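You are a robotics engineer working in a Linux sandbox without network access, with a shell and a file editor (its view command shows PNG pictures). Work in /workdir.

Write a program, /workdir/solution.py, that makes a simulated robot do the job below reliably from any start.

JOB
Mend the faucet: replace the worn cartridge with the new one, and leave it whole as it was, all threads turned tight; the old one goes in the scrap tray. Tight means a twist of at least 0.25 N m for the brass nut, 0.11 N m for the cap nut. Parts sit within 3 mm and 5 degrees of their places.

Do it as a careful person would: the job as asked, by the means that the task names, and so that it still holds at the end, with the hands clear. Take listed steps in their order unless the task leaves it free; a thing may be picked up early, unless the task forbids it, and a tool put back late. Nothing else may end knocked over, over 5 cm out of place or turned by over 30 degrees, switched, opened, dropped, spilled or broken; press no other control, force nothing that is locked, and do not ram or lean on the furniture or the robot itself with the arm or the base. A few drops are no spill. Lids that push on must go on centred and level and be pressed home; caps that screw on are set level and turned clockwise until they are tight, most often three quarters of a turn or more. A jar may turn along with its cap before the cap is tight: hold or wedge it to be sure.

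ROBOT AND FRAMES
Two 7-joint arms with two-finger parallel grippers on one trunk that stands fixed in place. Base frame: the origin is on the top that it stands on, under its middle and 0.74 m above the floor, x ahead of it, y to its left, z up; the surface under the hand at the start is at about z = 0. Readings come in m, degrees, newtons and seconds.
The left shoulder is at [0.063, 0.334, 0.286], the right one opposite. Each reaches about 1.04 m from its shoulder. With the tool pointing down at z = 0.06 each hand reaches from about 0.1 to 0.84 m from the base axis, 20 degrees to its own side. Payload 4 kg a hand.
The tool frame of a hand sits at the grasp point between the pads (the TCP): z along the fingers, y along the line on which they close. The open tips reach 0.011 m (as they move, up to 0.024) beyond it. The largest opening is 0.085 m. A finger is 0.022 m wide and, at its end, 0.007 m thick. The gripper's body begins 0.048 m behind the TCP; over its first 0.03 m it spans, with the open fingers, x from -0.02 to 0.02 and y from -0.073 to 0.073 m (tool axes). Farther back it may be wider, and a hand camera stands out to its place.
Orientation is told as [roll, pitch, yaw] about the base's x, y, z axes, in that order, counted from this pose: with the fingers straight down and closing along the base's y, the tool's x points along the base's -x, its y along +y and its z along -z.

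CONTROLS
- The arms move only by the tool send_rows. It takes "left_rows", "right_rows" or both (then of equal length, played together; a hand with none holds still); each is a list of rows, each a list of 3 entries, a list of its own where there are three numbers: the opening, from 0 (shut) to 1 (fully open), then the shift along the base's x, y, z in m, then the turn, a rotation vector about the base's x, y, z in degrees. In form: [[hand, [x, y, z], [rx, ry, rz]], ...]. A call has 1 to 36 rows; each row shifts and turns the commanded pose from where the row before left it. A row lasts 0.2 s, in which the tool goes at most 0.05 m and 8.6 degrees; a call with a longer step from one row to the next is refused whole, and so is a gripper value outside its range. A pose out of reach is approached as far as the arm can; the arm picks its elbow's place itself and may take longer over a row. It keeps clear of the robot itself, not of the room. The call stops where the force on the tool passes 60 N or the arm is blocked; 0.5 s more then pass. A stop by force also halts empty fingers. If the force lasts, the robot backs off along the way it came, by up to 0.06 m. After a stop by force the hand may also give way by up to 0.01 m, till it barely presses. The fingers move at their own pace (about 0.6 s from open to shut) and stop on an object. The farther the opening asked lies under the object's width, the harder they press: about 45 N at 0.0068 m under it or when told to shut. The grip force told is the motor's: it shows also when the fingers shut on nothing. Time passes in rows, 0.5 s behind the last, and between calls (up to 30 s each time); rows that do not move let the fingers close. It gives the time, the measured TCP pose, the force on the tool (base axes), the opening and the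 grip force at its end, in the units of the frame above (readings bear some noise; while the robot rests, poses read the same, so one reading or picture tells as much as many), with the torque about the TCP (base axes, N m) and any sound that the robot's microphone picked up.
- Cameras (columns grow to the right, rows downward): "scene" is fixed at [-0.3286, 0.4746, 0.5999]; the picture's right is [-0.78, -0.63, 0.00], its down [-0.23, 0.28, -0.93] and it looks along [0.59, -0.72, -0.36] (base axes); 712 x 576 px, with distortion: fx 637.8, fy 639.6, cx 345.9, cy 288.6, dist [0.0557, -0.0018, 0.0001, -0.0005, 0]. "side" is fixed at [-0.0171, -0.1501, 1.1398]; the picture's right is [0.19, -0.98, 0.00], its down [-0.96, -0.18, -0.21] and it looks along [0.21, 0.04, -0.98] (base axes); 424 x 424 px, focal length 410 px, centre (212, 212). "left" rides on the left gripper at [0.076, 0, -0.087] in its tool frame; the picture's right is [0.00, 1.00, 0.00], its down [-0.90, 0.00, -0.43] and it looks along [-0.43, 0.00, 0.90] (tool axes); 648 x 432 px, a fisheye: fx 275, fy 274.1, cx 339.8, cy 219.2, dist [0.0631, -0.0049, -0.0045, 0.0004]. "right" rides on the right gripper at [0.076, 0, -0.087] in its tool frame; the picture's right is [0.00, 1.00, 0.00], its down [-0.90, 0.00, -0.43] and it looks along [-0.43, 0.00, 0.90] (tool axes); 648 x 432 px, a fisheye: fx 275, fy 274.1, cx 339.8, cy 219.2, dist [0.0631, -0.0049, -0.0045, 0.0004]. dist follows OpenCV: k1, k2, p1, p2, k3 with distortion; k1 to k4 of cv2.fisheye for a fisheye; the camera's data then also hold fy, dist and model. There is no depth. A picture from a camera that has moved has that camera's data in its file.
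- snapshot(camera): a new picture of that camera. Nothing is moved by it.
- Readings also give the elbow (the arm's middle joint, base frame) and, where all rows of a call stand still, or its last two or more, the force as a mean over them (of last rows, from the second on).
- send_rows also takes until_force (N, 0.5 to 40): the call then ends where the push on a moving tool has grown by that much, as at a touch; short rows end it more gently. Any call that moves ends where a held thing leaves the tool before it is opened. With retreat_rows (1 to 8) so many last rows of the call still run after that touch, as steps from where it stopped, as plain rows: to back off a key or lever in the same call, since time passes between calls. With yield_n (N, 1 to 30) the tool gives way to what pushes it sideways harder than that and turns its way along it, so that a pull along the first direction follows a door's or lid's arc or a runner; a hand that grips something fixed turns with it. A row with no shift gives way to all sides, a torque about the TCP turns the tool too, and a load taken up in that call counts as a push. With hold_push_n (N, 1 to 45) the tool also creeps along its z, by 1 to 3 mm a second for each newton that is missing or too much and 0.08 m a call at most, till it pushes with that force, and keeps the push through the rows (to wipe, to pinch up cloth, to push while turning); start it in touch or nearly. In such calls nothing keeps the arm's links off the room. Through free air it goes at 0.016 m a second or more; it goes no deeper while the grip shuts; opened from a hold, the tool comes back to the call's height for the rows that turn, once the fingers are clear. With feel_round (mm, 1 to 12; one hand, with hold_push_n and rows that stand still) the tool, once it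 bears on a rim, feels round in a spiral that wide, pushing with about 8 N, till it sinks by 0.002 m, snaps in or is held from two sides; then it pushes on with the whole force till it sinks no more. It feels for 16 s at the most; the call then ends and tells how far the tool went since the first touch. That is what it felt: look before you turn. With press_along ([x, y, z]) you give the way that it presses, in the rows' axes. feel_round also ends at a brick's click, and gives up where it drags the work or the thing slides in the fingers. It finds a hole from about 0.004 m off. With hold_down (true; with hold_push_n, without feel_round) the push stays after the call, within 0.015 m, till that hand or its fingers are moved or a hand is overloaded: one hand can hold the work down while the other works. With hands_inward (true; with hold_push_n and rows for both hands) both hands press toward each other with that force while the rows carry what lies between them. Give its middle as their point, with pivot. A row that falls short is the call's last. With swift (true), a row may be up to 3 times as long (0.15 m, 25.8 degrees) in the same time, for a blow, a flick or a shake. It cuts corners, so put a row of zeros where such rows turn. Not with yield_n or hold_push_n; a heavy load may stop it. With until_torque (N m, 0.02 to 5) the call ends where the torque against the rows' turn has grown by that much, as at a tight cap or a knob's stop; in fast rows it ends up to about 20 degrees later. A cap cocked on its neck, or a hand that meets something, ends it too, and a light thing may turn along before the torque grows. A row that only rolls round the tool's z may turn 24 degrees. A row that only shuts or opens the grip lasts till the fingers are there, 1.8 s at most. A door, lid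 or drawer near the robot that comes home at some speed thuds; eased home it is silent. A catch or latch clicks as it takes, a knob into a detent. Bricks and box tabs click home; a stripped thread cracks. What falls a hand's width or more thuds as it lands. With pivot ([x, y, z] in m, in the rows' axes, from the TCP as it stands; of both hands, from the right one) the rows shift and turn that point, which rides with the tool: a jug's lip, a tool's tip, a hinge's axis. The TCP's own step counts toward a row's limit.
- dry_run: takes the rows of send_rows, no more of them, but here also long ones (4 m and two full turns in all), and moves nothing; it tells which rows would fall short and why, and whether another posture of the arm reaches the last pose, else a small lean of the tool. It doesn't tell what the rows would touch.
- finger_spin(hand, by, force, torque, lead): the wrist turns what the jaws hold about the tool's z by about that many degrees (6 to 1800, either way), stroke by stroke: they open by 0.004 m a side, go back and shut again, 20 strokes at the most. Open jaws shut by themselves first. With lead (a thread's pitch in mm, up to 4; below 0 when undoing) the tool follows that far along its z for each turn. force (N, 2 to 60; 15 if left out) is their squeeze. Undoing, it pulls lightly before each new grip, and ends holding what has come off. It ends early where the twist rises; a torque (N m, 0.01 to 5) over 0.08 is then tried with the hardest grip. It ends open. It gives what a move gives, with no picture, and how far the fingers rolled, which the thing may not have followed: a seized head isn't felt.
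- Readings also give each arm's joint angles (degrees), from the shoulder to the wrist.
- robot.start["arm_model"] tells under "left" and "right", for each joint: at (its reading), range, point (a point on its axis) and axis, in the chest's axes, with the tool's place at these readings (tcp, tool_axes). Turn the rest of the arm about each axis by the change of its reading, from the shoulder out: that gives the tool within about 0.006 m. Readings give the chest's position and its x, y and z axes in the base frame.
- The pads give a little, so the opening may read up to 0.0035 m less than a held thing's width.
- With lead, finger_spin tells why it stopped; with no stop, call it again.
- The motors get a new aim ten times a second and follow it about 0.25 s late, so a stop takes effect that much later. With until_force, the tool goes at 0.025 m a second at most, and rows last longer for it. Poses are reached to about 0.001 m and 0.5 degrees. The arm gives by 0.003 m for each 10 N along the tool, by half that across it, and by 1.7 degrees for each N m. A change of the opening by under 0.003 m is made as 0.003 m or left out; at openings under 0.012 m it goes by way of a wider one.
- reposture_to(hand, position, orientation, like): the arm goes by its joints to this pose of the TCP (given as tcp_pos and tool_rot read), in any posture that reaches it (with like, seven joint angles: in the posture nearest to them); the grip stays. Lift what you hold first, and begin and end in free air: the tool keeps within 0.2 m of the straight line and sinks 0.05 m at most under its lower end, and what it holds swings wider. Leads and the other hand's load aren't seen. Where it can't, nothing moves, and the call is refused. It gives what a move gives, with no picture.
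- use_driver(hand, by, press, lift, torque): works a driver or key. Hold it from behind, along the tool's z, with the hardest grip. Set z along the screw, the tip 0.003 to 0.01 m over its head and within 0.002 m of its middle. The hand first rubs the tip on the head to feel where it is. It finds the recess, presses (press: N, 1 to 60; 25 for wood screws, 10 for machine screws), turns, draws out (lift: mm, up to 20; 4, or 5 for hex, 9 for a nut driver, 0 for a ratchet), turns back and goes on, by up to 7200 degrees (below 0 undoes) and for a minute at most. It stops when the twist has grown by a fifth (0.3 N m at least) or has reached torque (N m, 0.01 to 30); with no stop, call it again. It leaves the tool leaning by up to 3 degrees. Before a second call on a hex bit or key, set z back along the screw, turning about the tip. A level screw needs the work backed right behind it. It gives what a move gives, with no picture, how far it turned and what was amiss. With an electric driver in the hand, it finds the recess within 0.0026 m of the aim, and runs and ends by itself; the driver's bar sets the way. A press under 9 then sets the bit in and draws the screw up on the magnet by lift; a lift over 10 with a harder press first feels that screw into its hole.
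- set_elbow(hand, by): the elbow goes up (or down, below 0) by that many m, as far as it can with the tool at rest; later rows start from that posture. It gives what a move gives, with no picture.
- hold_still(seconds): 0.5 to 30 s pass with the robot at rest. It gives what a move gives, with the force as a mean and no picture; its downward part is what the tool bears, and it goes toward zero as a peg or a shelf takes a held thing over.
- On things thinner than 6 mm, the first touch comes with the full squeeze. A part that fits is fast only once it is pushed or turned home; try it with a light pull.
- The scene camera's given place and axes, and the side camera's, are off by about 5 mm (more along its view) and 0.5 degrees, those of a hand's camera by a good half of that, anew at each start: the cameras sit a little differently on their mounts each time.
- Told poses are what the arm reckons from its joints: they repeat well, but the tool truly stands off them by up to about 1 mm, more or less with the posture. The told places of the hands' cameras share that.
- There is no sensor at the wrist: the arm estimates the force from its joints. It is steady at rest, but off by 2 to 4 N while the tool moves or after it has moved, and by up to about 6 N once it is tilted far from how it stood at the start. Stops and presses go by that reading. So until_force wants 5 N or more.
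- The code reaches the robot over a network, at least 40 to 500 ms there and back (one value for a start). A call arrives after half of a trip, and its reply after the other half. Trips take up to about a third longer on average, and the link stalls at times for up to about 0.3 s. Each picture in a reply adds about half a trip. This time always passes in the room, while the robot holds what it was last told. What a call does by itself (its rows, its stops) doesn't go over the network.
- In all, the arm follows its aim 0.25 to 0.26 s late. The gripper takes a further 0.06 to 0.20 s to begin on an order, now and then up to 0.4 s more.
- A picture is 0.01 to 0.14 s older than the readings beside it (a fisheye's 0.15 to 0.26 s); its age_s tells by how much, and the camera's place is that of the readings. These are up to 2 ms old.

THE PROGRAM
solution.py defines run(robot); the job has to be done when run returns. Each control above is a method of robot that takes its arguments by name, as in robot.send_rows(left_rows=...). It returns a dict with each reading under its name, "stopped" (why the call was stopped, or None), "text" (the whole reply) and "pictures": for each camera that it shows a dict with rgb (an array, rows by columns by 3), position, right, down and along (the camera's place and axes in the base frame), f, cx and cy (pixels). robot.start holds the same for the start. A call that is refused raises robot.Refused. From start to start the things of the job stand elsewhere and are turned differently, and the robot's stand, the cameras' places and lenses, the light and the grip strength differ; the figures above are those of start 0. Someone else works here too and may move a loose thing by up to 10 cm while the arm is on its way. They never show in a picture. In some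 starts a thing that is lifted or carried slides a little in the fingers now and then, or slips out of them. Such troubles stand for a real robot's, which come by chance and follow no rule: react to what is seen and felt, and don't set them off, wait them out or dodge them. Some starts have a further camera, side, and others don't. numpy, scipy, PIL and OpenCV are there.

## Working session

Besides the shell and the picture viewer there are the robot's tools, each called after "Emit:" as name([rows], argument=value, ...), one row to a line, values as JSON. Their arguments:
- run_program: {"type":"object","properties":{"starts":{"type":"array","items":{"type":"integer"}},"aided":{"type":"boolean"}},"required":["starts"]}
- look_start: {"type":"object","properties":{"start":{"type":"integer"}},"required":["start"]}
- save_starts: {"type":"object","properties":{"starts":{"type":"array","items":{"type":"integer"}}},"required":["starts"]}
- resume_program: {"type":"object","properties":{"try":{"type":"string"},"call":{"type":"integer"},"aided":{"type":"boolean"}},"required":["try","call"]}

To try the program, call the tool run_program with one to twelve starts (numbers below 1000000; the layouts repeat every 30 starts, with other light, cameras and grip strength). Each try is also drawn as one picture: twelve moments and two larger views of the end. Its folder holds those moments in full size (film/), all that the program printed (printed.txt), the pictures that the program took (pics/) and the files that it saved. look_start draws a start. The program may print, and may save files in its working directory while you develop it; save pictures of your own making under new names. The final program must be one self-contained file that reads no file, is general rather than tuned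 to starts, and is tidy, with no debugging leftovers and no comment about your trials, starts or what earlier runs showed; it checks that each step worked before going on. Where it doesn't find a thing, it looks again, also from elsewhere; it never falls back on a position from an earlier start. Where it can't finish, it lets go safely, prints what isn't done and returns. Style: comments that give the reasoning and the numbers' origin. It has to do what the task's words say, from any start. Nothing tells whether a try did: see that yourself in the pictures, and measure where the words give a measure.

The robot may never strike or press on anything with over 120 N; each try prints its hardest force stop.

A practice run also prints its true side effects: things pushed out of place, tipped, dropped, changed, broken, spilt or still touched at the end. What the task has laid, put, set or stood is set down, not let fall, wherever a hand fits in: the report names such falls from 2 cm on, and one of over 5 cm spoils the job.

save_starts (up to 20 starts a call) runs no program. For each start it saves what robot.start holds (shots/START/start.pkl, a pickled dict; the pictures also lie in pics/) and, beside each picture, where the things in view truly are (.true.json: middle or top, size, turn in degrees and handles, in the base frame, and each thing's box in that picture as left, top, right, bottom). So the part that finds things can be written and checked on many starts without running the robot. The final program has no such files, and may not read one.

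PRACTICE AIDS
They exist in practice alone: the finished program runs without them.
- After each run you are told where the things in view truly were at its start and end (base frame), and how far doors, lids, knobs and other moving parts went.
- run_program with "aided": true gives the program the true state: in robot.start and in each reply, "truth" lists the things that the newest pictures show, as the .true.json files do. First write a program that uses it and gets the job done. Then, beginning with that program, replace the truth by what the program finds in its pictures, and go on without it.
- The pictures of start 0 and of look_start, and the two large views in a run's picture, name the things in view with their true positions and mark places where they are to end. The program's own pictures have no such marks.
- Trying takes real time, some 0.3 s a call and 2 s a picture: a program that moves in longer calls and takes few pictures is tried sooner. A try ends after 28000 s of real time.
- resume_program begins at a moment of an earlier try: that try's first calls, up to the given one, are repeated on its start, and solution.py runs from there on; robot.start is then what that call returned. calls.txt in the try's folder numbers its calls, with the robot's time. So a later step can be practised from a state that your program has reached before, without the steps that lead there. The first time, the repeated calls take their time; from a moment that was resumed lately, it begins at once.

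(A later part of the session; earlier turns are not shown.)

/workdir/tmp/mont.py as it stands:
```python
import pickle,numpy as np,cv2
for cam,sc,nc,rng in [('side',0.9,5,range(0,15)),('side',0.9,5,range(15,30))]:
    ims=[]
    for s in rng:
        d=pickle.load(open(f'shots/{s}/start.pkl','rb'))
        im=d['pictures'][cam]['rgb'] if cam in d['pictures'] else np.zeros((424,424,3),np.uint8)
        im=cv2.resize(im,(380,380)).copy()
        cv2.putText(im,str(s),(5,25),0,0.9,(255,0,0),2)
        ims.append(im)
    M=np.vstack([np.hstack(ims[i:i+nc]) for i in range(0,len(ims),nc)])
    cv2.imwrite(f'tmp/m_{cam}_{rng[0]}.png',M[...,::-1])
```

```bash
cd /workdir; ls; ls src dev tmp; wc -l src/* dev/*; cat src/10_arm.py
```

```text
dev
pics
runs
shots
solution.py
src
start0
tmp
dev:
e1.py
e2.py
e3.py
e4.py
e5.py
e6.py
e7.py
fake.py
job0.py
lib0.py
mont.py
pr.sh
short.sh

src:
10_arm.py

tmp:
a.png
b.png
m_scene.png
m_side_0.png
m_side_15.png
mont.py
mont2.py
shots.pkl
t_fake.py
tab.py
  248 src/10_arm.py
   20 dev/e1.py
   15 dev/e2.py
    5 dev/e3.py
   43 dev/e4.py
   53 dev/e5.py
   58 dev/e6.py
   67 dev/e7.py
   27 dev/fake.py
  212 dev/job0.py
   64 dev/lib0.py
   19 dev/mont.py
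    1 dev/pr.sh
    3 dev/short.sh
  835 total
import cv2
import numpy as np
from scipy.spatial.transform import Rotation

# ---------------------------------------------------------------------------
# Poses (4 x 4 matrices; metres and degrees)
# ---------------------------------------------------------------------------

UP = np.array([0.0, 0.0, 1.0])
FINGERS_DOWN = np.diag([-1.0, 1.0, -1.0])  # the tool's axes at orientation [0, 0, 0]


def turned(vector):
    return Rotation.from_rotvec(vector, degrees=True).as_matrix()


def frame(position=(0, 0, 0), rotation=np.eye(3)):
    pose = np.eye(4)
    pose[:3, :3], pose[:3, 3] = rotation, position
    return pose


def tool_pose(position, yaw, tilt=0.0):
    """Tilt turns the hand about its closing line; above 0 it raises the camera."""
    return frame(position, turned(yaw * UP) @ turned([0, tilt, 0]) @ FINGERS_DOWN)


def shifted(pose, shift):
    return frame(pose[:3, 3] + shift, pose[:3, :3])


def at_height(pose, z):
    return shifted(pose, (z - pose[2, 3]) * UP)


def spun(pose, angle, centre):
    """The pose turned about the vertical through centre."""
    centre = np.array([centre[0], centre[1], 0.0])
    rotation = turned(angle * UP)
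    return frame(centre - rotation @ centre, rotation) @ pose


def placed(pose, points):
    return np.asarray(points) @ pose[:3, :3].T + pose[:3, 3]


def bearing(vector):
    return np.degrees(np.arctan2(vector[1], vector[0]))


def wrapped(angle):
    return (angle + 180.0) % 360.0 - 180.0


def angle_between(a, b):
    return np.degrees(np.arccos(np.clip(np.dot(a, b) / np.linalg.norm(a) / np.linalg.norm(b), -1, 1)))


# ---------------------------------------------------------------------------
# One arm
# ---------------------------------------------------------------------------

WIDEST = 0.085


class Trouble(Exception):
    """A step did not work."""


class Slipped(Trouble):
    """The part is no longer between the fingers."""


def tip_reach(gap):
    """How far the fingertips stand beyond the TCP.

    They swing on 57 mm links, from 11 mm when open to 24 mm when shut.
    """
    return 0.011 + 0.942 * (np.sqrt(0.05715 ** 2 - (gap / 2 - 0.005) ** 2) - 0.0431)


class Arm:
    """Moves one arm and keeps track of the pose that it was last told to take."""

    STEP, TURN, ROLL = 0.045, 8.3, 23.0  # a row's limits, with a little in hand

    def __init__(self, robot, side):
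        self.robot, self.side = robot, side
        self.reply = robot.start
        model = robot.start["arm_model"][side]
        points = np.array(model["point"]) + robot.start["chest position"]
        self.shoulder = np.array([points[0, 0], points[0, 1], points[1, 2]])
        self.upper_arm = np.linalg.norm(points[3] - points[1])
        self.forearm = np.linalg.norm(points[5] - points[3])
        self.hand = np.linalg.norm(np.subtract(model["tcp"], model["point"][5]))
        self.limits = np.array(model["range"])
        self.mirror = np.sign(model["axis"][0][2])  # the arms count joints 1 and 7 in opposite senses
        self.aim = self.pose
        self.gap = WIDEST
        self.holding = None  # the width of what the fingers should have between them
        self.sounds = []

    def read(self, name):
        return self.reply[f"{self.side}_{name}"]

    @property
    def pose(self):
        rotation = Rotation.from_euler("xyz", self.read("tool_rot"), degrees=True).as_matrix()
        return frame(self.read("tcp_pos"), rotation @ FINGERS_DOWN)

    @property
    def push(self):
        """The upward force on the tool."""
        return self.read("wrist_force")[2]

    # The arm works with its elbow up. A pose is then best told by its distance
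    # and bearing from the shoulder, its height, the wrist's roll and the lean
    # of the tool: paths that are straight in these keep off the arm's own
    # column and never wind the wrist beyond its range.

    def _polar(self, pose):
        offset = pose[:3, 3] - self.shoulder
        x, y, z, w = Rotation.from_matrix(pose[:3, :3] @ FINGERS_DOWN).as_quat()
        yaw = 2 * np.degrees(np.arctan2(z, w))
        lean = Rotation.from_matrix(turned(-yaw * UP) @ pose[:3, :3] @ FINGERS_DOWN).as_rotvec(degrees=True)
        roll = wrapped(yaw - bearing(offset) + 180)
        return np.array([np.hypot(*offset[:2]), bearing(offset), pose[2, 3], roll, lean[0], lean[1]])

    def _unpolar(self, polar):
        distance, direction, z, roll, lean_x, lean_y = polar
        position = self.shoulder + turned(direction * UP)[:, 0] * distance
        rotation = turned((roll + direction - 180) * UP) @ turned([lean_x, lean_y, 0]) @ FINGERS_DOWN
        return frame([position[0], position[1], z], rotation)

    def roll_of(self, pose):
        """The wrist's roll: 0 with the camera on the far side from the shoulder."""
        return self._polar(pose)[3]

    def rolled(self, position, roll):
        """The fingers-down pose at a position with that roll."""
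        return tool_pose(position, roll + bearing(np.subtract(position, self.shoulder)) - 180)

    def joints_for(self, pose):
        """The elbow-up joint angles for a pose, or None where the arm can't take it."""
        wrist = pose[:3, 3] - self.hand * pose[:3, 2] - self.shoulder
        span, out = np.linalg.norm(wrist), np.hypot(*wrist[:2])
        a, b = self.upper_arm, self.forearm
        elbow = np.degrees(np.arccos(np.clip((span ** 2 - a * a - b * b) / (2 * a * b), -1, 1)))
        inner = np.degrees(np.arccos(np.clip((span ** 2 + a * a - b * b) / (2 * a * span), -1, 1)))
        shoulder = angle_between(wrist, UP) - inner
        forearm = turned(bearing(wrist) * UP) @ turned([0, shoulder + elbow, 0])
        twist, bend, roll = Rotation.from_matrix(forearm.T @ pose[:3, :3]).as_euler("ZYZ", degrees=True)
        joints = np.array([self.mirror * bearing(wrist), shoulder, 0, elbow,
                           -self.mirror * twist, bend, -self.mirror * wrapped(roll - 180)])
        spare = np.minimum(joints - self.limits[:, 0], self.limits[:, 1] - joints)
        # Near the first joint's axis and at full stretch, small moves take large swings.
        if out < 0.13 or elbow < 25 or bend < 10 or (spare < [30, 5, 0, 1.0, 60, 5, 20]).any():
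            return None
        return joints

    def _note(self, reply):
        self.reply = reply
        self.sounds += [line for line in reply["text"].splitlines() if line.startswith("heard")]
        stopped = reply["stopped"]
        if stopped and "on the row's line" in stopped:
            self.aim = at_height(self.aim, self.pose[2, 3])
        elif stopped:
            self.aim = self.pose
        if self.holding and (self.read("opening") < self.holding - 0.004 or "left the tool" in (stopped or "")):
            self.holding = None
            raise Slipped("the part slipped out of the fingers")
        return stopped

    def _row(self, start, end):
        turn = Rotation.from_matrix(end[:3, :3] @ start[:3, :3].T).as_rotvec(degrees=True)
        return [float(np.clip(self.gap / WIDEST, 0, 1)), (end[:3, 3] - start[:3, 3]).tolist(), turn.tolist()]

    def _play(self, poses, **until):
        """Sends a row for each pose; returns why it stopped early, or None."""
        for first in range(0, len(poses), 36):
            part = poses[first:first + 36]
            rows = [self._row(a, b) for a, b in zip([self.aim] + part, part)]
            reply = self.robot.send_rows(**{f"{self.side}_rows": rows}, **until)
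            self.aim = part[-1]
            if "short by" in reply["text"] and not reply["stopped"]:
                reply = dict(reply, stopped="the pose is out of reach")
            stopped = self._note(reply)
            if stopped:
                return stopped
        return None

    def _path(self, start, goal, step):
        a, b = self._polar(start), self._polar(goal)
        only_roll = np.allclose(np.delete(a - b, 3), 0, atol=1e-4) and np.abs(a[4:]).max() < 0.5
        count = 1
        while True:
            poses = [self._unpolar(a + (b - a) * k / count) for k in range(1, count + 1)]
            rows = [self._row(p, q) for p, q in zip([start] + poses, poses)]
            excess = max(max(np.linalg.norm(shift) / step,
                             np.linalg.norm(turn) / (self.ROLL if only_roll else self.TURN))
                         for _, shift, turn in rows)
            if excess <= 1:
                return poses
            count = max(count + 1, int(count * excess))

    def move(self, *goals, step=STEP, gap=None):
        """Goes through free air by way of the goals."""
        if gap is not None:
            self.gap = gap
        poses = []
        for goal in goals:
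            poses += self._path(poses[-1] if poses else self.aim, goal, step)
        stopped = self._play(poses + [poses[-1]])  # a still row lets the arm settle
        if stopped:
            raise Trouble(f"the {self.side} arm was stopped: {stopped}")

    def nudge(self, rise):
        """One small step up or down, in touch with something."""
        return self._play([shifted(self.aim, rise * UP)])

    def lower(self, z, force=6.0):
        """Sinks slowly to z at most; tells whether it touched something on the way."""
        return bool(self._play(self._path(self.aim, at_height(self.aim, z), 0.003), until_force=force))

    def twist(self, angle, centre, rise=0.0, pace=ROLL):
        """Turns the hand about the vertical through centre, rising as it goes."""
        count = int(np.ceil(abs(angle) / pace))
        return self._play([shifted(spun(self.aim, angle * k / count, centre), rise * k / count * UP)
                           for k in range(1, count + 1)])

    def set_gap(self, gap):
        self.gap, self.holding = min(gap, WIDEST), None
        self._play([self.aim])

    def grip(self, width):
        """Shuts hard on something of that width; tells whether it is there."""
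        self.set_gap(max(width - 0.014, 0.0))
        if abs(self.read("opening") - width) < 0.0035:
            self.holding = self.read("opening")
        return self.holding is not None

    def unfold(self, goal):
        """Goes to the goal in the elbow-up posture, whatever the posture was."""
        orientation = Rotation.from_matrix(goal[:3, :3] @ FINGERS_DOWN).as_euler("xyz", degrees=True)
        reply = self.robot.reposture_to(hand=self.side, position=goal[:3, 3].tolist(),
                                        orientation=orientation.tolist(), like=self.joints_for(goal).tolist())
        self.aim = goal
        self._note(reply)
```

```bash
cd /workdir; cat dev/job0.py
```

```text
import pickle, time, traceback
class Part:
    def __init__(s,name,width,height,low,pinch,home,pitch=0):
        s.name,s.width,s.height,s.low,s.pinch,s.home,s.pitch=name,width,height,low,pinch,home,pitch
    def grasp(s,yaw,tilt=0):
        R=tool_pose([0,0,0],yaw,tilt)[:3,:3]
        t=np.radians(tilt)
        d=(s.pinch-s.low-0.011*abs(np.sin(t)))/np.cos(t)
        return frame(s.pinch*UP-R[:,2]*(tip_reach(s.width)-d),R)
CAP=Part('cap nut',0.027,0.015,0.002,0.008,0.189,0.001)
LEVER=Part('faucet lever',0.040,0.026,0.003,0.013,0.163)
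DOME=Part('trim dome',0.055,0.032,0.004,0.012,0.129)
NUT=Part('brass nut',0.047,0.018,0.002,0.009,0.130,0.0015)
OLD=Part('worn cartridge',0.025,0.1,0.048,0.056,0.098)
NEW=Part('new cartridge',0.025,0.1,0.048,0.056,0.098)
TRAVEL=0.245
def hand_balls(gap):
    tip=tip_reach(gap); balls=[]
    for side in (-1,1):
        balls+=[(0,side*(gap/2+0.002),tip-0.009,0.011),(0,side*(gap/2+0.010),tip-0.035,0.017),(0,side*(0.036+gap/5),-0.045,0.022),(0.055,side*0.03,-0.155,0.022)]
    balls+=[(0,0,-0.085,0.042),(0,0,-0.13,0.046),(0,0,-0.19,0.05),(0,0,-0.25,0.05),(0.083,0,-0.102,0.026),(0.055,0,-0.11,0.02),(-0.035,0,-0.115,0.025)]
    return np.array(balls)
def block(xy,top,radius=0,half=(0,0),yaw=0): return (xy[0],xy[1],np.radians(yaw),half[0],half[1],radius,top)
def clearance(balls,blocks):
    x,y,yaw,hx,hy,rad,top=np.array(blocks).T[:,:,None]
    dx,dy=balls[:,0]-x,balls[:,1]-y
    u=np.maximum(np.abs(dx*np.cos(yaw)+dy*np.sin(yaw))-hx,0); v=np.maximum(np.abs(dy*np.cos(yaw)-dx*np.sin(yaw))-hy,0)
    return (np.hypot(np.maximum(np.hypot(u,v)-rad,0),np.maximum(balls[:,2]-top,0))-balls[:,3]).min()
class Job:
    def __init__(s,robot):
        s.robot=robot; s.arm=Arm(robot,'right'); s.other=Arm(robot,'left'); s.T={}; s.shots=[]; s.where={}; s.rng=np.random.default_rng(int(abs(robot.start['right_tcp_pos'][0])*1e4))
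        s.tr(robot.start)
        for a in (s.arm,s.other):
            s.shots.append(dict(tag='start',side=a.side,pic=s.pack(robot.start['pictures'][a.side]),tool=a.pose,gap=a.read('opening'),truth=robot.start.get('truth')))
    def pack(s,p): return dict(p,rgb=cv2.imencode('.png',p['rgb'])[1])
    def tr(s,r):
        for t in r.get('truth') or []: s.T[t['name']]=t
    def snap(s,tag,arm=None,part=None):
        a=arm or s.arm
        r=s.robot.snapshot(camera=a.side); s.tr(r)
        s.shots.append(dict(tag=tag,side=a.side,pic=s.pack(r['pictures'][a.side]),tool=a.pose,gap=a.read('opening'),truth=r.get('truth'),part=part and part.name))
        t=[x for x in r.get('truth') or [] if part and x['name']==part.name]
        print('  snap',len(s.shots)-1,tag,part and part.name,*([t[0]['centre'],t[0]['yaw'],t[0]['tilt'],t[0]['foot_top_z']] if t else []))
    def pose_of(s,part):
        t=s.T[part.name]; c=np.array(t['centre']); R=np.eye(3)
        if part is LEVER:
            R=turned((t['yaw']+180)*UP)@turned([0,t['tilt'],0])
            return frame(c-R@[0.0375,0,0.013],R)
        if t['tilt']>5: raise Trouble('tilted '+part.name)
        return frame([c[0],c[1],0],R)
    def blocks(s,skip=()):
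        B=[block(s.arm.shoulder,0.34,0.05),block(s.other.shoulder,1,0.06),block((-0.01,0),1,0.045,(0.055,0))]
        d=turned(s.yaw*UP)[:2,0]
        B+=[block(s.axis+0.04*d,0.03,0,(0.1,0.06),s.yaw)]
        if 'faucet' not in skip: B+=[block(s.axis,s.top,0.029),block(s.axis+0.075*d,0.13,0.014,(0.075,0),s.yaw)]
        for n,t in s.T.items():
            if n in skip or n=='scrap' or t['foot_top_z'][0]>0.05: continue
            h=np.array(t['size'][:2])/2
            if n in ('leaflet','supply hose carton','scrap tray','faucet lever'): B.append(block(t['centre'],t['foot_top_z'][1],0,h,t['yaw']))
            else: B.append(block(t['centre'],t['foot_top_z'][1],h[0]))
        return B
    def best(s,poses,gap,skip=(),load=None):
        B=s.blocks(skip); balls=hand_balls(gap)
        if load is not None: balls=np.vstack([balls,load])
        out=[]
        for p in poses:
            if s.arm.joints_for(p) is None or s.arm.joints_for(at_height(p,TRAVEL)) is None or abs(s.arm.roll_of(p))>150: continue
            c=clearance(np.c_[placed(p,balls[:,:3]),balls[:,3]],B)
            out.append((min(c,0.025)-0.0004*angle_between(p[:3,2],-UP)-0.00002*abs(s.arm.roll_of(p)-s.arm.roll_of(s.arm.aim)),c,p))
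        if not out: raise Trouble('no pose')
        _,c,p=max(out,key=lambda o:o[0]); print('  best clear %.3f tilt %.0f roll %.0f'%(c,angle_between(p[:3,2],-UP),s.arm.roll_of(p)),np.round(s.arm.joints_for(p)))
        return p
    def survey(s):
        a=s.arm
        s.other.unfold(s.other.rolled([0.30,0.50,0.42],0)); s.snap('survey',s.other)
        ys=[-0.42,-0.12,0.18]
        if a.pose[1,3]>-0.12: ys=ys[::-1]
        for k,y in enumerate(ys):
            p=tool_pose([0.37,y,0.38],180)
            a.unfold(p) if k==0 else a.move(p)
            s.snap('survey')
        c=s.T['cap nut']; s.axis=np.array(c['centre'][:2]); s.yaw=c['yaw']+180; s.top=0.204
        g=s.axis+s.rng.normal(0,0.002,2)
        a.move(a.rolled([*g,0.33],-120)); s.snap('cal')
        for r in (-135,-45,45,135):
            a.move(a.rolled([*g,0.235],r)); s.snap('cal')
        a.move(a.rolled([*g,0.33],60)); s.snap('cal')
    def home(s,part): return frame([*s.axis,part.home],turned(s.yaw*UP))
    def take_off(s,part):
        a=s.arm; H=s.home(part)
        if part.pitch: g=a.rolled(placed(H,part.grasp(0)[:3,3]),-143)
        elif part is LEVER: g=H@part.grasp(180)
        else: g=a.rolled(placed(H,part.grasp(0)[:3,3]),0)
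        a.move(at_height(a.aim,TRAVEL),at_height(g,TRAVEL),gap=min(WIDEST,part.width+0.02)); s.snap('on',part=part)
        a.move(g,step=0.02,gap=part.width+0.014)
        if not a.grip(part.width): raise Trouble('no grip')
        if part.pitch:
            for k in range(6):
                a.twist(286,s.axis,part.pitch*286/360)
                if k>=3:
                    z=a.pose[2,3]
                    for j in range(2):
                        a.nudge(0.003)
                        if a.pose[2,3]>z+0.002: break
                    if a.pose[2,3]>z+0.002: break
                    a.nudge(-0.006)
                a.set_gap(part.width+0.012); a.twist(-286,s.axis); a.grip(part.width)
        a.move(shifted(a.aim,0.02*UP),step=0.004)
        a.move(at_height(a.aim,TRAVEL),step=0.02); s.snap('lifted',part=part)
        s.top={CAP:0.198,LEVER:0.198,DOME:0.198,NUT:0.198,OLD:0.142}[part]
        return np.linalg.inv(part.grasp(180 if part is LEVER else 0))
    def spot(s,part):
        B=s.blocks((part.name,)); out=[]
        for x in np.arange(0.1,0.6,0.01):
            for y in np.arange(-0.6,0.32,0.01):
                r=np.hypot(*([x,y]-s.arm.shoulder[:2])); d=np.hypot(*([x,y]-s.axis))
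                if not 0.31<r<0.62 or d>0.4: continue
                low=clearance(np.array([[x,y,0,0]]),B); tall=clearance(np.array([[x,y,0,0]]),[b for b in B if b[-1]>0.04])
                out.append((min(tall,0.14)+1.5*min(low,0.08)-0.15*d,x,y))
        return np.array(max(out)[1:])
    def put_down(s,part,held,xy=None,z=0):
        a=s.arm
        skip=(part.name,) if xy is None else (part.name,'scrap tray')
        if xy is None: xy=s.spot(part)
        load=None
        if part is LEVER: load=np.c_[placed(held,[[x,0,0.013] for x in (0.04,0.065,0.09)]),[0.014]*3]
        g=s.best([frame([*xy,z],turned(y*UP))@np.linalg.inv(held) for y in range(0,360,10)],part.width+0.016,skip,load)
        a.move(at_height(g,TRAVEL),shifted(g,0.012*UP)); s.snap('low',part=part)
        print('  touched',a.lower(g[2,3]-0.004),round(a.pose[2,3]-g[2,3],4))
        a.set_gap(part.width+0.016)
        a.move(shifted(g,(part.height-part.low+0.015)*UP),step=0.02); s.snap('parked',part=part)
        a.move(at_height(g,TRAVEL))
    def pick_up(s,part):
        a=s.arm; gap=min(WIDEST,part.width+0.022)
        for tries in range(4):
            P=s.pose_of(part)
            cands=[P@part.grasp(y,t) for y in ((0,180) if part is LEVER else range(0,360,10)) for t in (range(-32,33,8) if part is NEW else (0,))]
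            g=s.best(cands,gap,(part.name,))
            a.move(at_height(a.aim,TRAVEL),at_height(g,TRAVEL),gap=gap); s.snap('high',part=part)
            if np.abs(s.pose_of(part)-P).max()>0.0025: print('  MOVED'); continue
            a.move(shifted(g,(part.height-part.low+0.015)*UP)); s.snap('near',part=part)
            if np.abs(s.pose_of(part)-P).max()>0.0025: print('  MOVED'); continue
            a.move(g,step=0.02)
            if not a.grip(part.width): print('  NOGRIP'); a.set_gap(gap); continue
            held=np.linalg.inv(a.pose)@P
            held[1,3]=0
            a.move(shifted(g,0.03*UP),step=0.02); s.snap('held',part=part)
            a.move(at_height(g,TRAVEL))
            return held
        raise Trouble('cannot pick')
    def press(s,part,gap):
        a=s.arm; z=part.home+part.height+0.0015+tip_reach(gap)
        a.set_gap(part.width+0.014); a.move(at_height(a.aim,z+0.008),step=0.02); s.snap('unpressed',part=part); a.set_gap(gap)
        a.lower(z-0.004)
        for k in range(8):
            a.nudge(-0.003 if a.push<40 else -0.002)
            if any('snap' in x for x in a.sounds) or a.push>48: break
        print('  press',a.push,a.sounds)
    def put_on(s,part,held):
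        a=s.arm; H=s.home(part); inv=np.linalg.inv(held)
        if part is LEVER: g=H@inv
        elif part.pitch: g=H@inv; g=spun(g,143-a.roll_of(g),s.axis)
        else: g=s.best([spun(H@inv,y,s.axis) for y in range(0,360,10)],part.width+0.016,('faucet',part.name))
        a.move(at_height(g,TRAVEL)); s.snap('over',part=part)
        a.sounds=[]
        a.move(shifted(g,((0.2 if part is not NEW else 0.145)+0.004-part.home)*UP),step=0.02)
        if part is NUT or part is DOME: a.move(shifted(g,0.035*UP),step=0.01)
        t=a.lower(g[2,3]-0.004); print('  touched',t,round(a.pose[2,3]-g[2,3],4))
        if part.pitch:
            a.nudge(-0.001)
            for k in range(3):
                a.twist(-286,s.axis,-part.pitch*286/360); a.set_gap(part.width+0.012)
                if k==0: a.aim=a.aim; 
                a.twist(286,s.axis); a.grip(part.width)
            a.twist(-182,s.axis,-part.pitch*0.5)
            for k in range(10):
                a.twist(-10,s.axis); s.tr(a.reply); print('  tight',1050+10*k,a.read('torque')[2],a.read('opening'),a.read('grasp_force'),s.T[part.name]['yaw'],a.sounds)
            a.set_gap(part.width+0.012); print('  open',a.read('torque')[2])
        elif part is DOME: s.press(part,0.028)
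        elif part is LEVER: s.press(part,0.018)
        else: a.set_gap(part.width+0.016)
        a.move(at_height(a.aim,TRAVEL),step=0.03); s.snap('done',part=part)
        s.top=0.198
    def work(s):
        s.survey()
        for part in (CAP,LEVER,DOME,NUT):
            print('OFF',part.name); s.put_down(part,s.take_off(part))
        print('OFF old'); held=s.take_off(OLD)
        t=np.array(s.T['scrap tray']['centre'][:2]); out=t-s.arm.shoulder[:2]; r=np.hypot(*out)
        if r<0.232: t=t+out/r*(0.232-r)
        s.put_down(OLD,held,t,0.004)
        for part in (NEW,NUT,DOME,LEVER,CAP):
            print('ON',part.name); s.put_on(part,s.pick_up(part))
_n=Arm._note
def _note(s,r):
    h=s.side; e=(np.array(r[h+'_tcp_pos'])-s.aim[:3,3])*1000
    print('    t',r['t'],h[0],r[h+'_tcp_pos'],'e',np.round(e,1).tolist(),r[h+'_tool_rot'],'F',r[h+'_wrist_force'],'Tz',r[h+'_torque'][2],'op',r[h+'_opening'],'g',r[h+'_grasp_force'],'j',np.round(r[h+'_joint angles']).astype(int).tolist(),r['stopped'] or '',*[l for l in r['text'].splitlines() if 'heard' in l or 'short' in l])
    return _n(s,r)
Arm._note=_note
def run(robot):
    j=Job(robot); t0=time.time()
    try: j.work(); print('END ok')
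    except Exception as e:
        print('END fail',repr(e)); traceback.print_exc()
        try:
            j.arm.holding=None; j.snap('fail'); robot.hold_still(seconds=2)
            j.arm.move(at_height(j.arm.aim,0.33)); j.snap('fail')
            for y in (-0.35,-0.1,0.15): j.arm.move(tool_pose([0.35,y,0.33],180)); j.snap('fail')
            for t in j.T.values(): print(t)
        except Exception as e: print(repr(e))
    pickle.dump(j.shots,open('shots.pkl','wb')); print('wall',time.time()-t0)
```

```bash
cd /workdir; cat dev/mont.py dev/short.sh dev/fake.py; ls runs; python - <<'E'
import pickle
S=pickle.load(open('runs/010_start0/shots.pkl','rb'))
for i,s in enumerate(S): print(i,s['tag'],s['side'],s.get('part'),s['tool'][:3,3].round(3),round(s['gap'],4))
print({k:v for k,v in S[2]['pic'].items() if k!='rgb'})
for t in S[4]['truth']: print(t)
E
```

```text
import sys,cv2,numpy as np
# usage: mont.py out ncols scale files...   (file may be name:x0,y0,x1,y1 ; suffix r rotates by 180)
out,nc,sc=sys.argv[1],int(sys.argv[2]),float(sys.argv[3])
ims=[]
for f in sys.argv[4:]:
    rot=False
    if f.endswith(':r'): rot=True; f=f[:-2]
    crop=None
    if ':' in f: f,c=f.split(':'); crop=list(map(int,c.split(',')))
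    im=cv2.imread(f)
    if crop: im=im[crop[1]:crop[3],crop[0]:crop[2]]
    if rot: im=im[::-1,::-1]
    im=cv2.resize(im,None,fx=sc,fy=sc,interpolation=cv2.INTER_CUBIC if sc>1 else cv2.INTER_AREA).copy()
    cv2.putText(im,f.split('/')[-1],(5,20),0,0.6,(0,0,255),2)
    ims.append(im)
h=max(i.shape[0] for i in ims); w=max(i.shape[1] for i in ims)
ims=[cv2.copyMakeBorder(i,0,h-i.shape[0],0,w-i.shape[1],0) for i in ims]
while len(ims)%nc: ims.append(np.zeros_like(ims[0]))
cv2.imwrite(out,np.vstack([np.hstack(ims[i:i+nc]) for i in range(0,len(ims),nc)]))
# compact view of a log: short.sh RUN 'sed range'
f=runs/$1/log.txt; [ -f $f ] || f=runs/$1/printed.txt
sed -n "$2p" $f | sed 's/stopped in row [0-9]* ([a-z]* hand): //; s/; the commanded.*//; s/the force on the tool changed by as much as was asked/TOUCH/; s/, /,/g; s/^ *t //' | cut -c1-${3:-190}
# kinematic stand-in for the robot: catches coding slips before a real try
import pickle,sys,json,glob,numpy as np
from scipy.spatial.transform import Rotation as Rot
class Fake:
    class Refused(Exception): pass
    def __init__(s,n):
        s.start=pickle.load(open(f'/workdir/shots/{n}/start.pkl','rb')); T={}
        for f in glob.glob(f'/workdir/shots/{n}/pics/*.true.json'):
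            d=json.load(open(f)); d=d['things'] if isinstance(d,dict) else d
            for t in d: T[t['name']]=t
        s.start['truth']=list(T.values()); s.r=dict(s.start); s.r['stopped']=None; s.r['text']=''; s.calls=0
    def send_rows(s,until_force=None,**k):
        for key,rows in k.items():
            h=key[:-5]; assert 1<=len(rows)<=36
            p=np.array(s.r[h+'_tcp_pos']); R=Rot.from_euler('xyz',s.r[h+'_tool_rot'],degrees=True)
            for o,d,rv in rows:
                assert np.linalg.norm(d)<=0.05 and (np.linalg.norm(rv)<=8.6 or (np.hypot(*rv[:2])<.3 and abs(rv[2])<=24))
                p=p+d; R=Rot.from_rotvec(rv,degrees=True)*R
            w=o*0.085
            if w<s.r[h+'_opening']-0.02 : w+=0.014
            elif w<s.r[h+'_opening'] and abs(w+0.014-s.r[h+'_opening'])<1e-6: w+=0.014
            s.r=dict(s.r,**{h+'_tcp_pos':np.round(p,4).tolist(),h+'_tool_rot':np.round(R.as_euler('xyz',degrees=True),1).tolist(),h+'_opening':w},t=round(s.r['t']+0.2*len(rows)+0.7,1))
        return s.r
    def reposture_to(s,hand,position,orientation,like):
        s.r=dict(s.r,**{hand+'_tcp_pos':position,hand+'_tool_rot':orientation}); return s.r
    def snapshot(s,camera): return s.r
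    def hold_still(s,seconds): return s.r
003_start7
004_start7
005_start7
006_start7
007_start7
008_start7
009_start2
009_start7
010_start0
010_start1
010_start10
010_start14
010_start18
010_start20
010_start22
010_start26
010_start3
010_start4
010_start6
010_start8
0 start right None [ 0.356 -0.551  0.405] 0.0852
1 start left None [ 0.46  -0.012  0.388] 0.0852
2 survey left None [0.3  0.5  0.42] 0.0852
3 survey right None [ 0.37 -0.42  0.38] 0.0852
4 survey right None [ 0.369 -0.12   0.38 ] 0.0852
5 survey right None [0.37 0.18 0.38] 0.0852
6 cal right None [ 0.278 -0.2    0.33 ] 0.0852
7 cal right None [ 0.278 -0.201  0.236] 0.0852
8 cal right None [ 0.278 -0.201  0.235] 0.0852
9 cal right None [ 0.278 -0.201  0.235] 0.0852
10 cal right None [ 0.278 -0.201  0.235] 0.0852
11 cal right None [ 0.278 -0.201  0.331] 0.0852
12 on right cap nut [ 0.276 -0.201  0.245] 0.0472
13 lifted right cap nut [ 0.275 -0.201  0.247] 0.0268
14 low right cap nut [0.211 0.089 0.04 ] 0.0268
15 parked right cap nut [0.21  0.089 0.054] 0.0436
16 on right faucet lever [ 0.275 -0.201  0.245] 0.0608
17 lifted right faucet lever [ 0.275 -0.202  0.245] 0.04
18 low right faucet lever [ 0.32  -0.502  0.037] 0.04
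19 parked right faucet lever [ 0.32  -0.502  0.064] 0.056
20 on right trim dome [ 0.275 -0.201  0.246] 0.0748
21 lifted right trim dome [ 0.276 -0.202  0.246] 0.054
22 low right trim dome [0.28  0.159 0.036] 0.054
23 parked right trim dome [0.28  0.159 0.067] 0.0708
24 on right brass nut [ 0.275 -0.201  0.245] 0.0668
25 lifted right brass nut [ 0.275 -0.202  0.246] 0.0476
26 low right brass nut [ 0.25  -0.581  0.036] 0.0476
27 parked right brass nut [ 0.25  -0.581  0.054] 0.0636
28 on right worn cartridge [ 0.274 -0.201  0.244] 0.0456
29 lifted right worn cartridge [ 0.275 -0.201  0.244] 0.0244
30 low right worn cartridge [ 0.376 -0.35   0.087] 0.0244
31 parked right worn cartridge [ 0.376 -0.349  0.143] 0.0412
32 high right new cartridge [ 0.09  -0.222  0.246] 0.0472
33 near right new cartridge [ 0.091 -0.222  0.142] 0.0472
34 held right new cartridge [ 0.091 -0.222  0.104] 0.0248
35 over right new cartridge [ 0.281 -0.197  0.245] 0.0248
36 done right new cartridge [ 0.281 -0.196  0.245] 0.0412
37 high right brass nut [ 0.25  -0.584  0.245] 0.0692
38 fail right None [ 0.252 -0.584  0.194] 0.0692
39 fail right None [ 0.252 -0.584  0.331] 0.0692
40 fail right None [ 0.351 -0.35   0.331] 0.0692
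41 fail right None [ 0.35 -0.1   0.33] 0.0692
42 fail right None [0.35 0.15 0.33] 0.0692
{'position': array([0.3625, 0.5442, 0.5063]), 'right': array([ 0.5803, -0.8144,  0.0025]), 'down': array([-0.7371, -0.5239,  0.427 ]), 'along': array([-0.3464, -0.2496, -0.9042]), 'f': 275.0, 'cx': 339.8, 'cy': 219.2, 'fy': 274.1, 'dist': array([ 0.0631, -0.0049, -0.0045,  0.0004]), 'model': 'fisheye', 'age_s': 0.192}
{'name': 'new cartridge', 'centre': [0.089, -0.229, 0.05], 'size': [0.035, 0.035, 0.1], 'yaw': 107.0, 'tilt': 0, 'foot_top_z': [0.0, 0.1]}
{'name': 'trim dome', 'centre': [0.275, -0.2, 0.145], 'size': [0.055, 0.055, 0.032], 'yaw': -90.0, 'tilt': 0, 'foot_top_z': [0.129, 0.161]}
{'name': 'faucet lever', 'centre': [0.275, -0.162, 0.176], 'size': [0.115, 0.04, 0.026], 'yaw': -90.0, 'tilt': 0, 'foot_top_z': [0.163, 0.189]}
{'name': 'cap nut', 'centre': [0.275, -0.2, 0.197], 'size': [0.027, 0.027, 0.015], 'yaw': -90.0, 'tilt': 0, 'foot_top_z': [0.189, 0.204]}
{'name': 'scrap', 'top': [0.376, -0.348, 0.004], 'size': [0.124, 0.104], 'yaw': -123.0}
{'name': 'leaflet', 'centre': [0.554, -0.003, 0.133], 'size': [0.42, 0.193, 0.265], 'yaw': -79.0, 'tilt': 0, 'foot_top_z': [0.0, 0.265]}
{'name': 'scrap tray', 'centre': [0.376, -0.348, 0.016], 'size': [0.13, 0.11, 0.032], 'yaw': -123.0, 'tilt': 0, 'foot_top_z': [0.0, 0.032]}
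```

```bash
cd /workdir; cat > dev/sh.py <<'E'
# helpers to load the saved views
import pickle,cv2,numpy as np
def load(run):
    S=pickle.load(open(f'/workdir/runs/{run}/shots.pkl','rb'))
    for s in S:
        if s['pic']['rgb'].ndim!=3: s['pic']['rgb']=cv2.imdecode(s['pic']['rgb'],1)
    return S
def sheet(ims,out,nc,sc=1,labels=None):
    o=[]
    for k,im in enumerate(ims):
        if im.ndim==2: im=np.dstack([im]*3)
        im=np.ascontiguousarray(np.clip(im,0,255).astype(np.uint8)[:,:,::-1])
        if sc!=1: im=cv2.resize(im,None,fx=sc,fy=sc,interpolation=cv2.INTER_CUBIC if sc>1 else cv2.INTER_AREA)
        if labels: cv2.putText(im,str(labels[k]),(4,14),0,0.5,(0,0,255),1)
        o.append(im)
    h=max(i.shape[0] for i in o); w=max(i.shape[1] for i in o)
    o=[cv2.copyMakeBorder(i,0,h-i.shape[0],0,w-i.shape[1],0) for i in o]
    while len(o)%nc: o.append(np.zeros_like(o[0]))
    cv2.imwrite(out,np.vstack([np.hstack(o[i:i+nc]) for i in range(0,len(o),nc)]))
E
python - <<'E'
import sys; sys.path.insert(0,'dev')
from sh import *
S=load('010_start6')
print(len(S))
idx=range(2,14)
sheet([S[i]['pic']['rgb'] for i in idx],'tmp/a.png',3,1,[f"{i} {S[i]['tag']}" for i in idx])
for i,s in enumerate(S): print(i,s['tag'],s.get('part'),end=' | ')
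E
```

```text
59
0 start None | 1 start None | 2 survey None | 3 survey None | 4 survey None | 5 survey None | 6 cal None | 7 cal None | 8 cal None | 9 cal None | 10 cal None | 11 cal None | 12 on cap nut | 13 lifted cap nut | 14 low cap nut | 15 parked cap nut | 16 on faucet lever | 17 lifted faucet lever | 18 low faucet lever | 19 parked faucet lever | 20 on trim dome | 21 lifted trim dome | 22 low trim dome | 23 parked trim dome | 24 on brass nut | 25 lifted brass nut | 26 low brass nut | 27 parked brass nut | 28 on worn cartridge | 29 lifted worn cartridge | 30 low worn cartridge | 31 parked worn cartridge | 32 high new cartridge | 33 near new cartridge | 34 held new cartridge | 35 over new cartridge | 36 done new cartridge | 37 high brass nut | 38 near brass nut | 39 held brass nut | 40 over brass nut | 41 done brass nut | 42 high trim dome | 43 near trim dome | 44 held trim dome | 45 over trim dome | 46 unpressed trim dome | 47 done trim dome | 48 high faucet lever | 49 near faucet lever | 50 held faucet lever | 51 over faucet lever | 52 unpressed faucet lever | 53 done faucet lever | 54 high cap nut | 55 near cap nut | 56 held cap nut | 57 over cap nut | 58 done cap nut | 
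```

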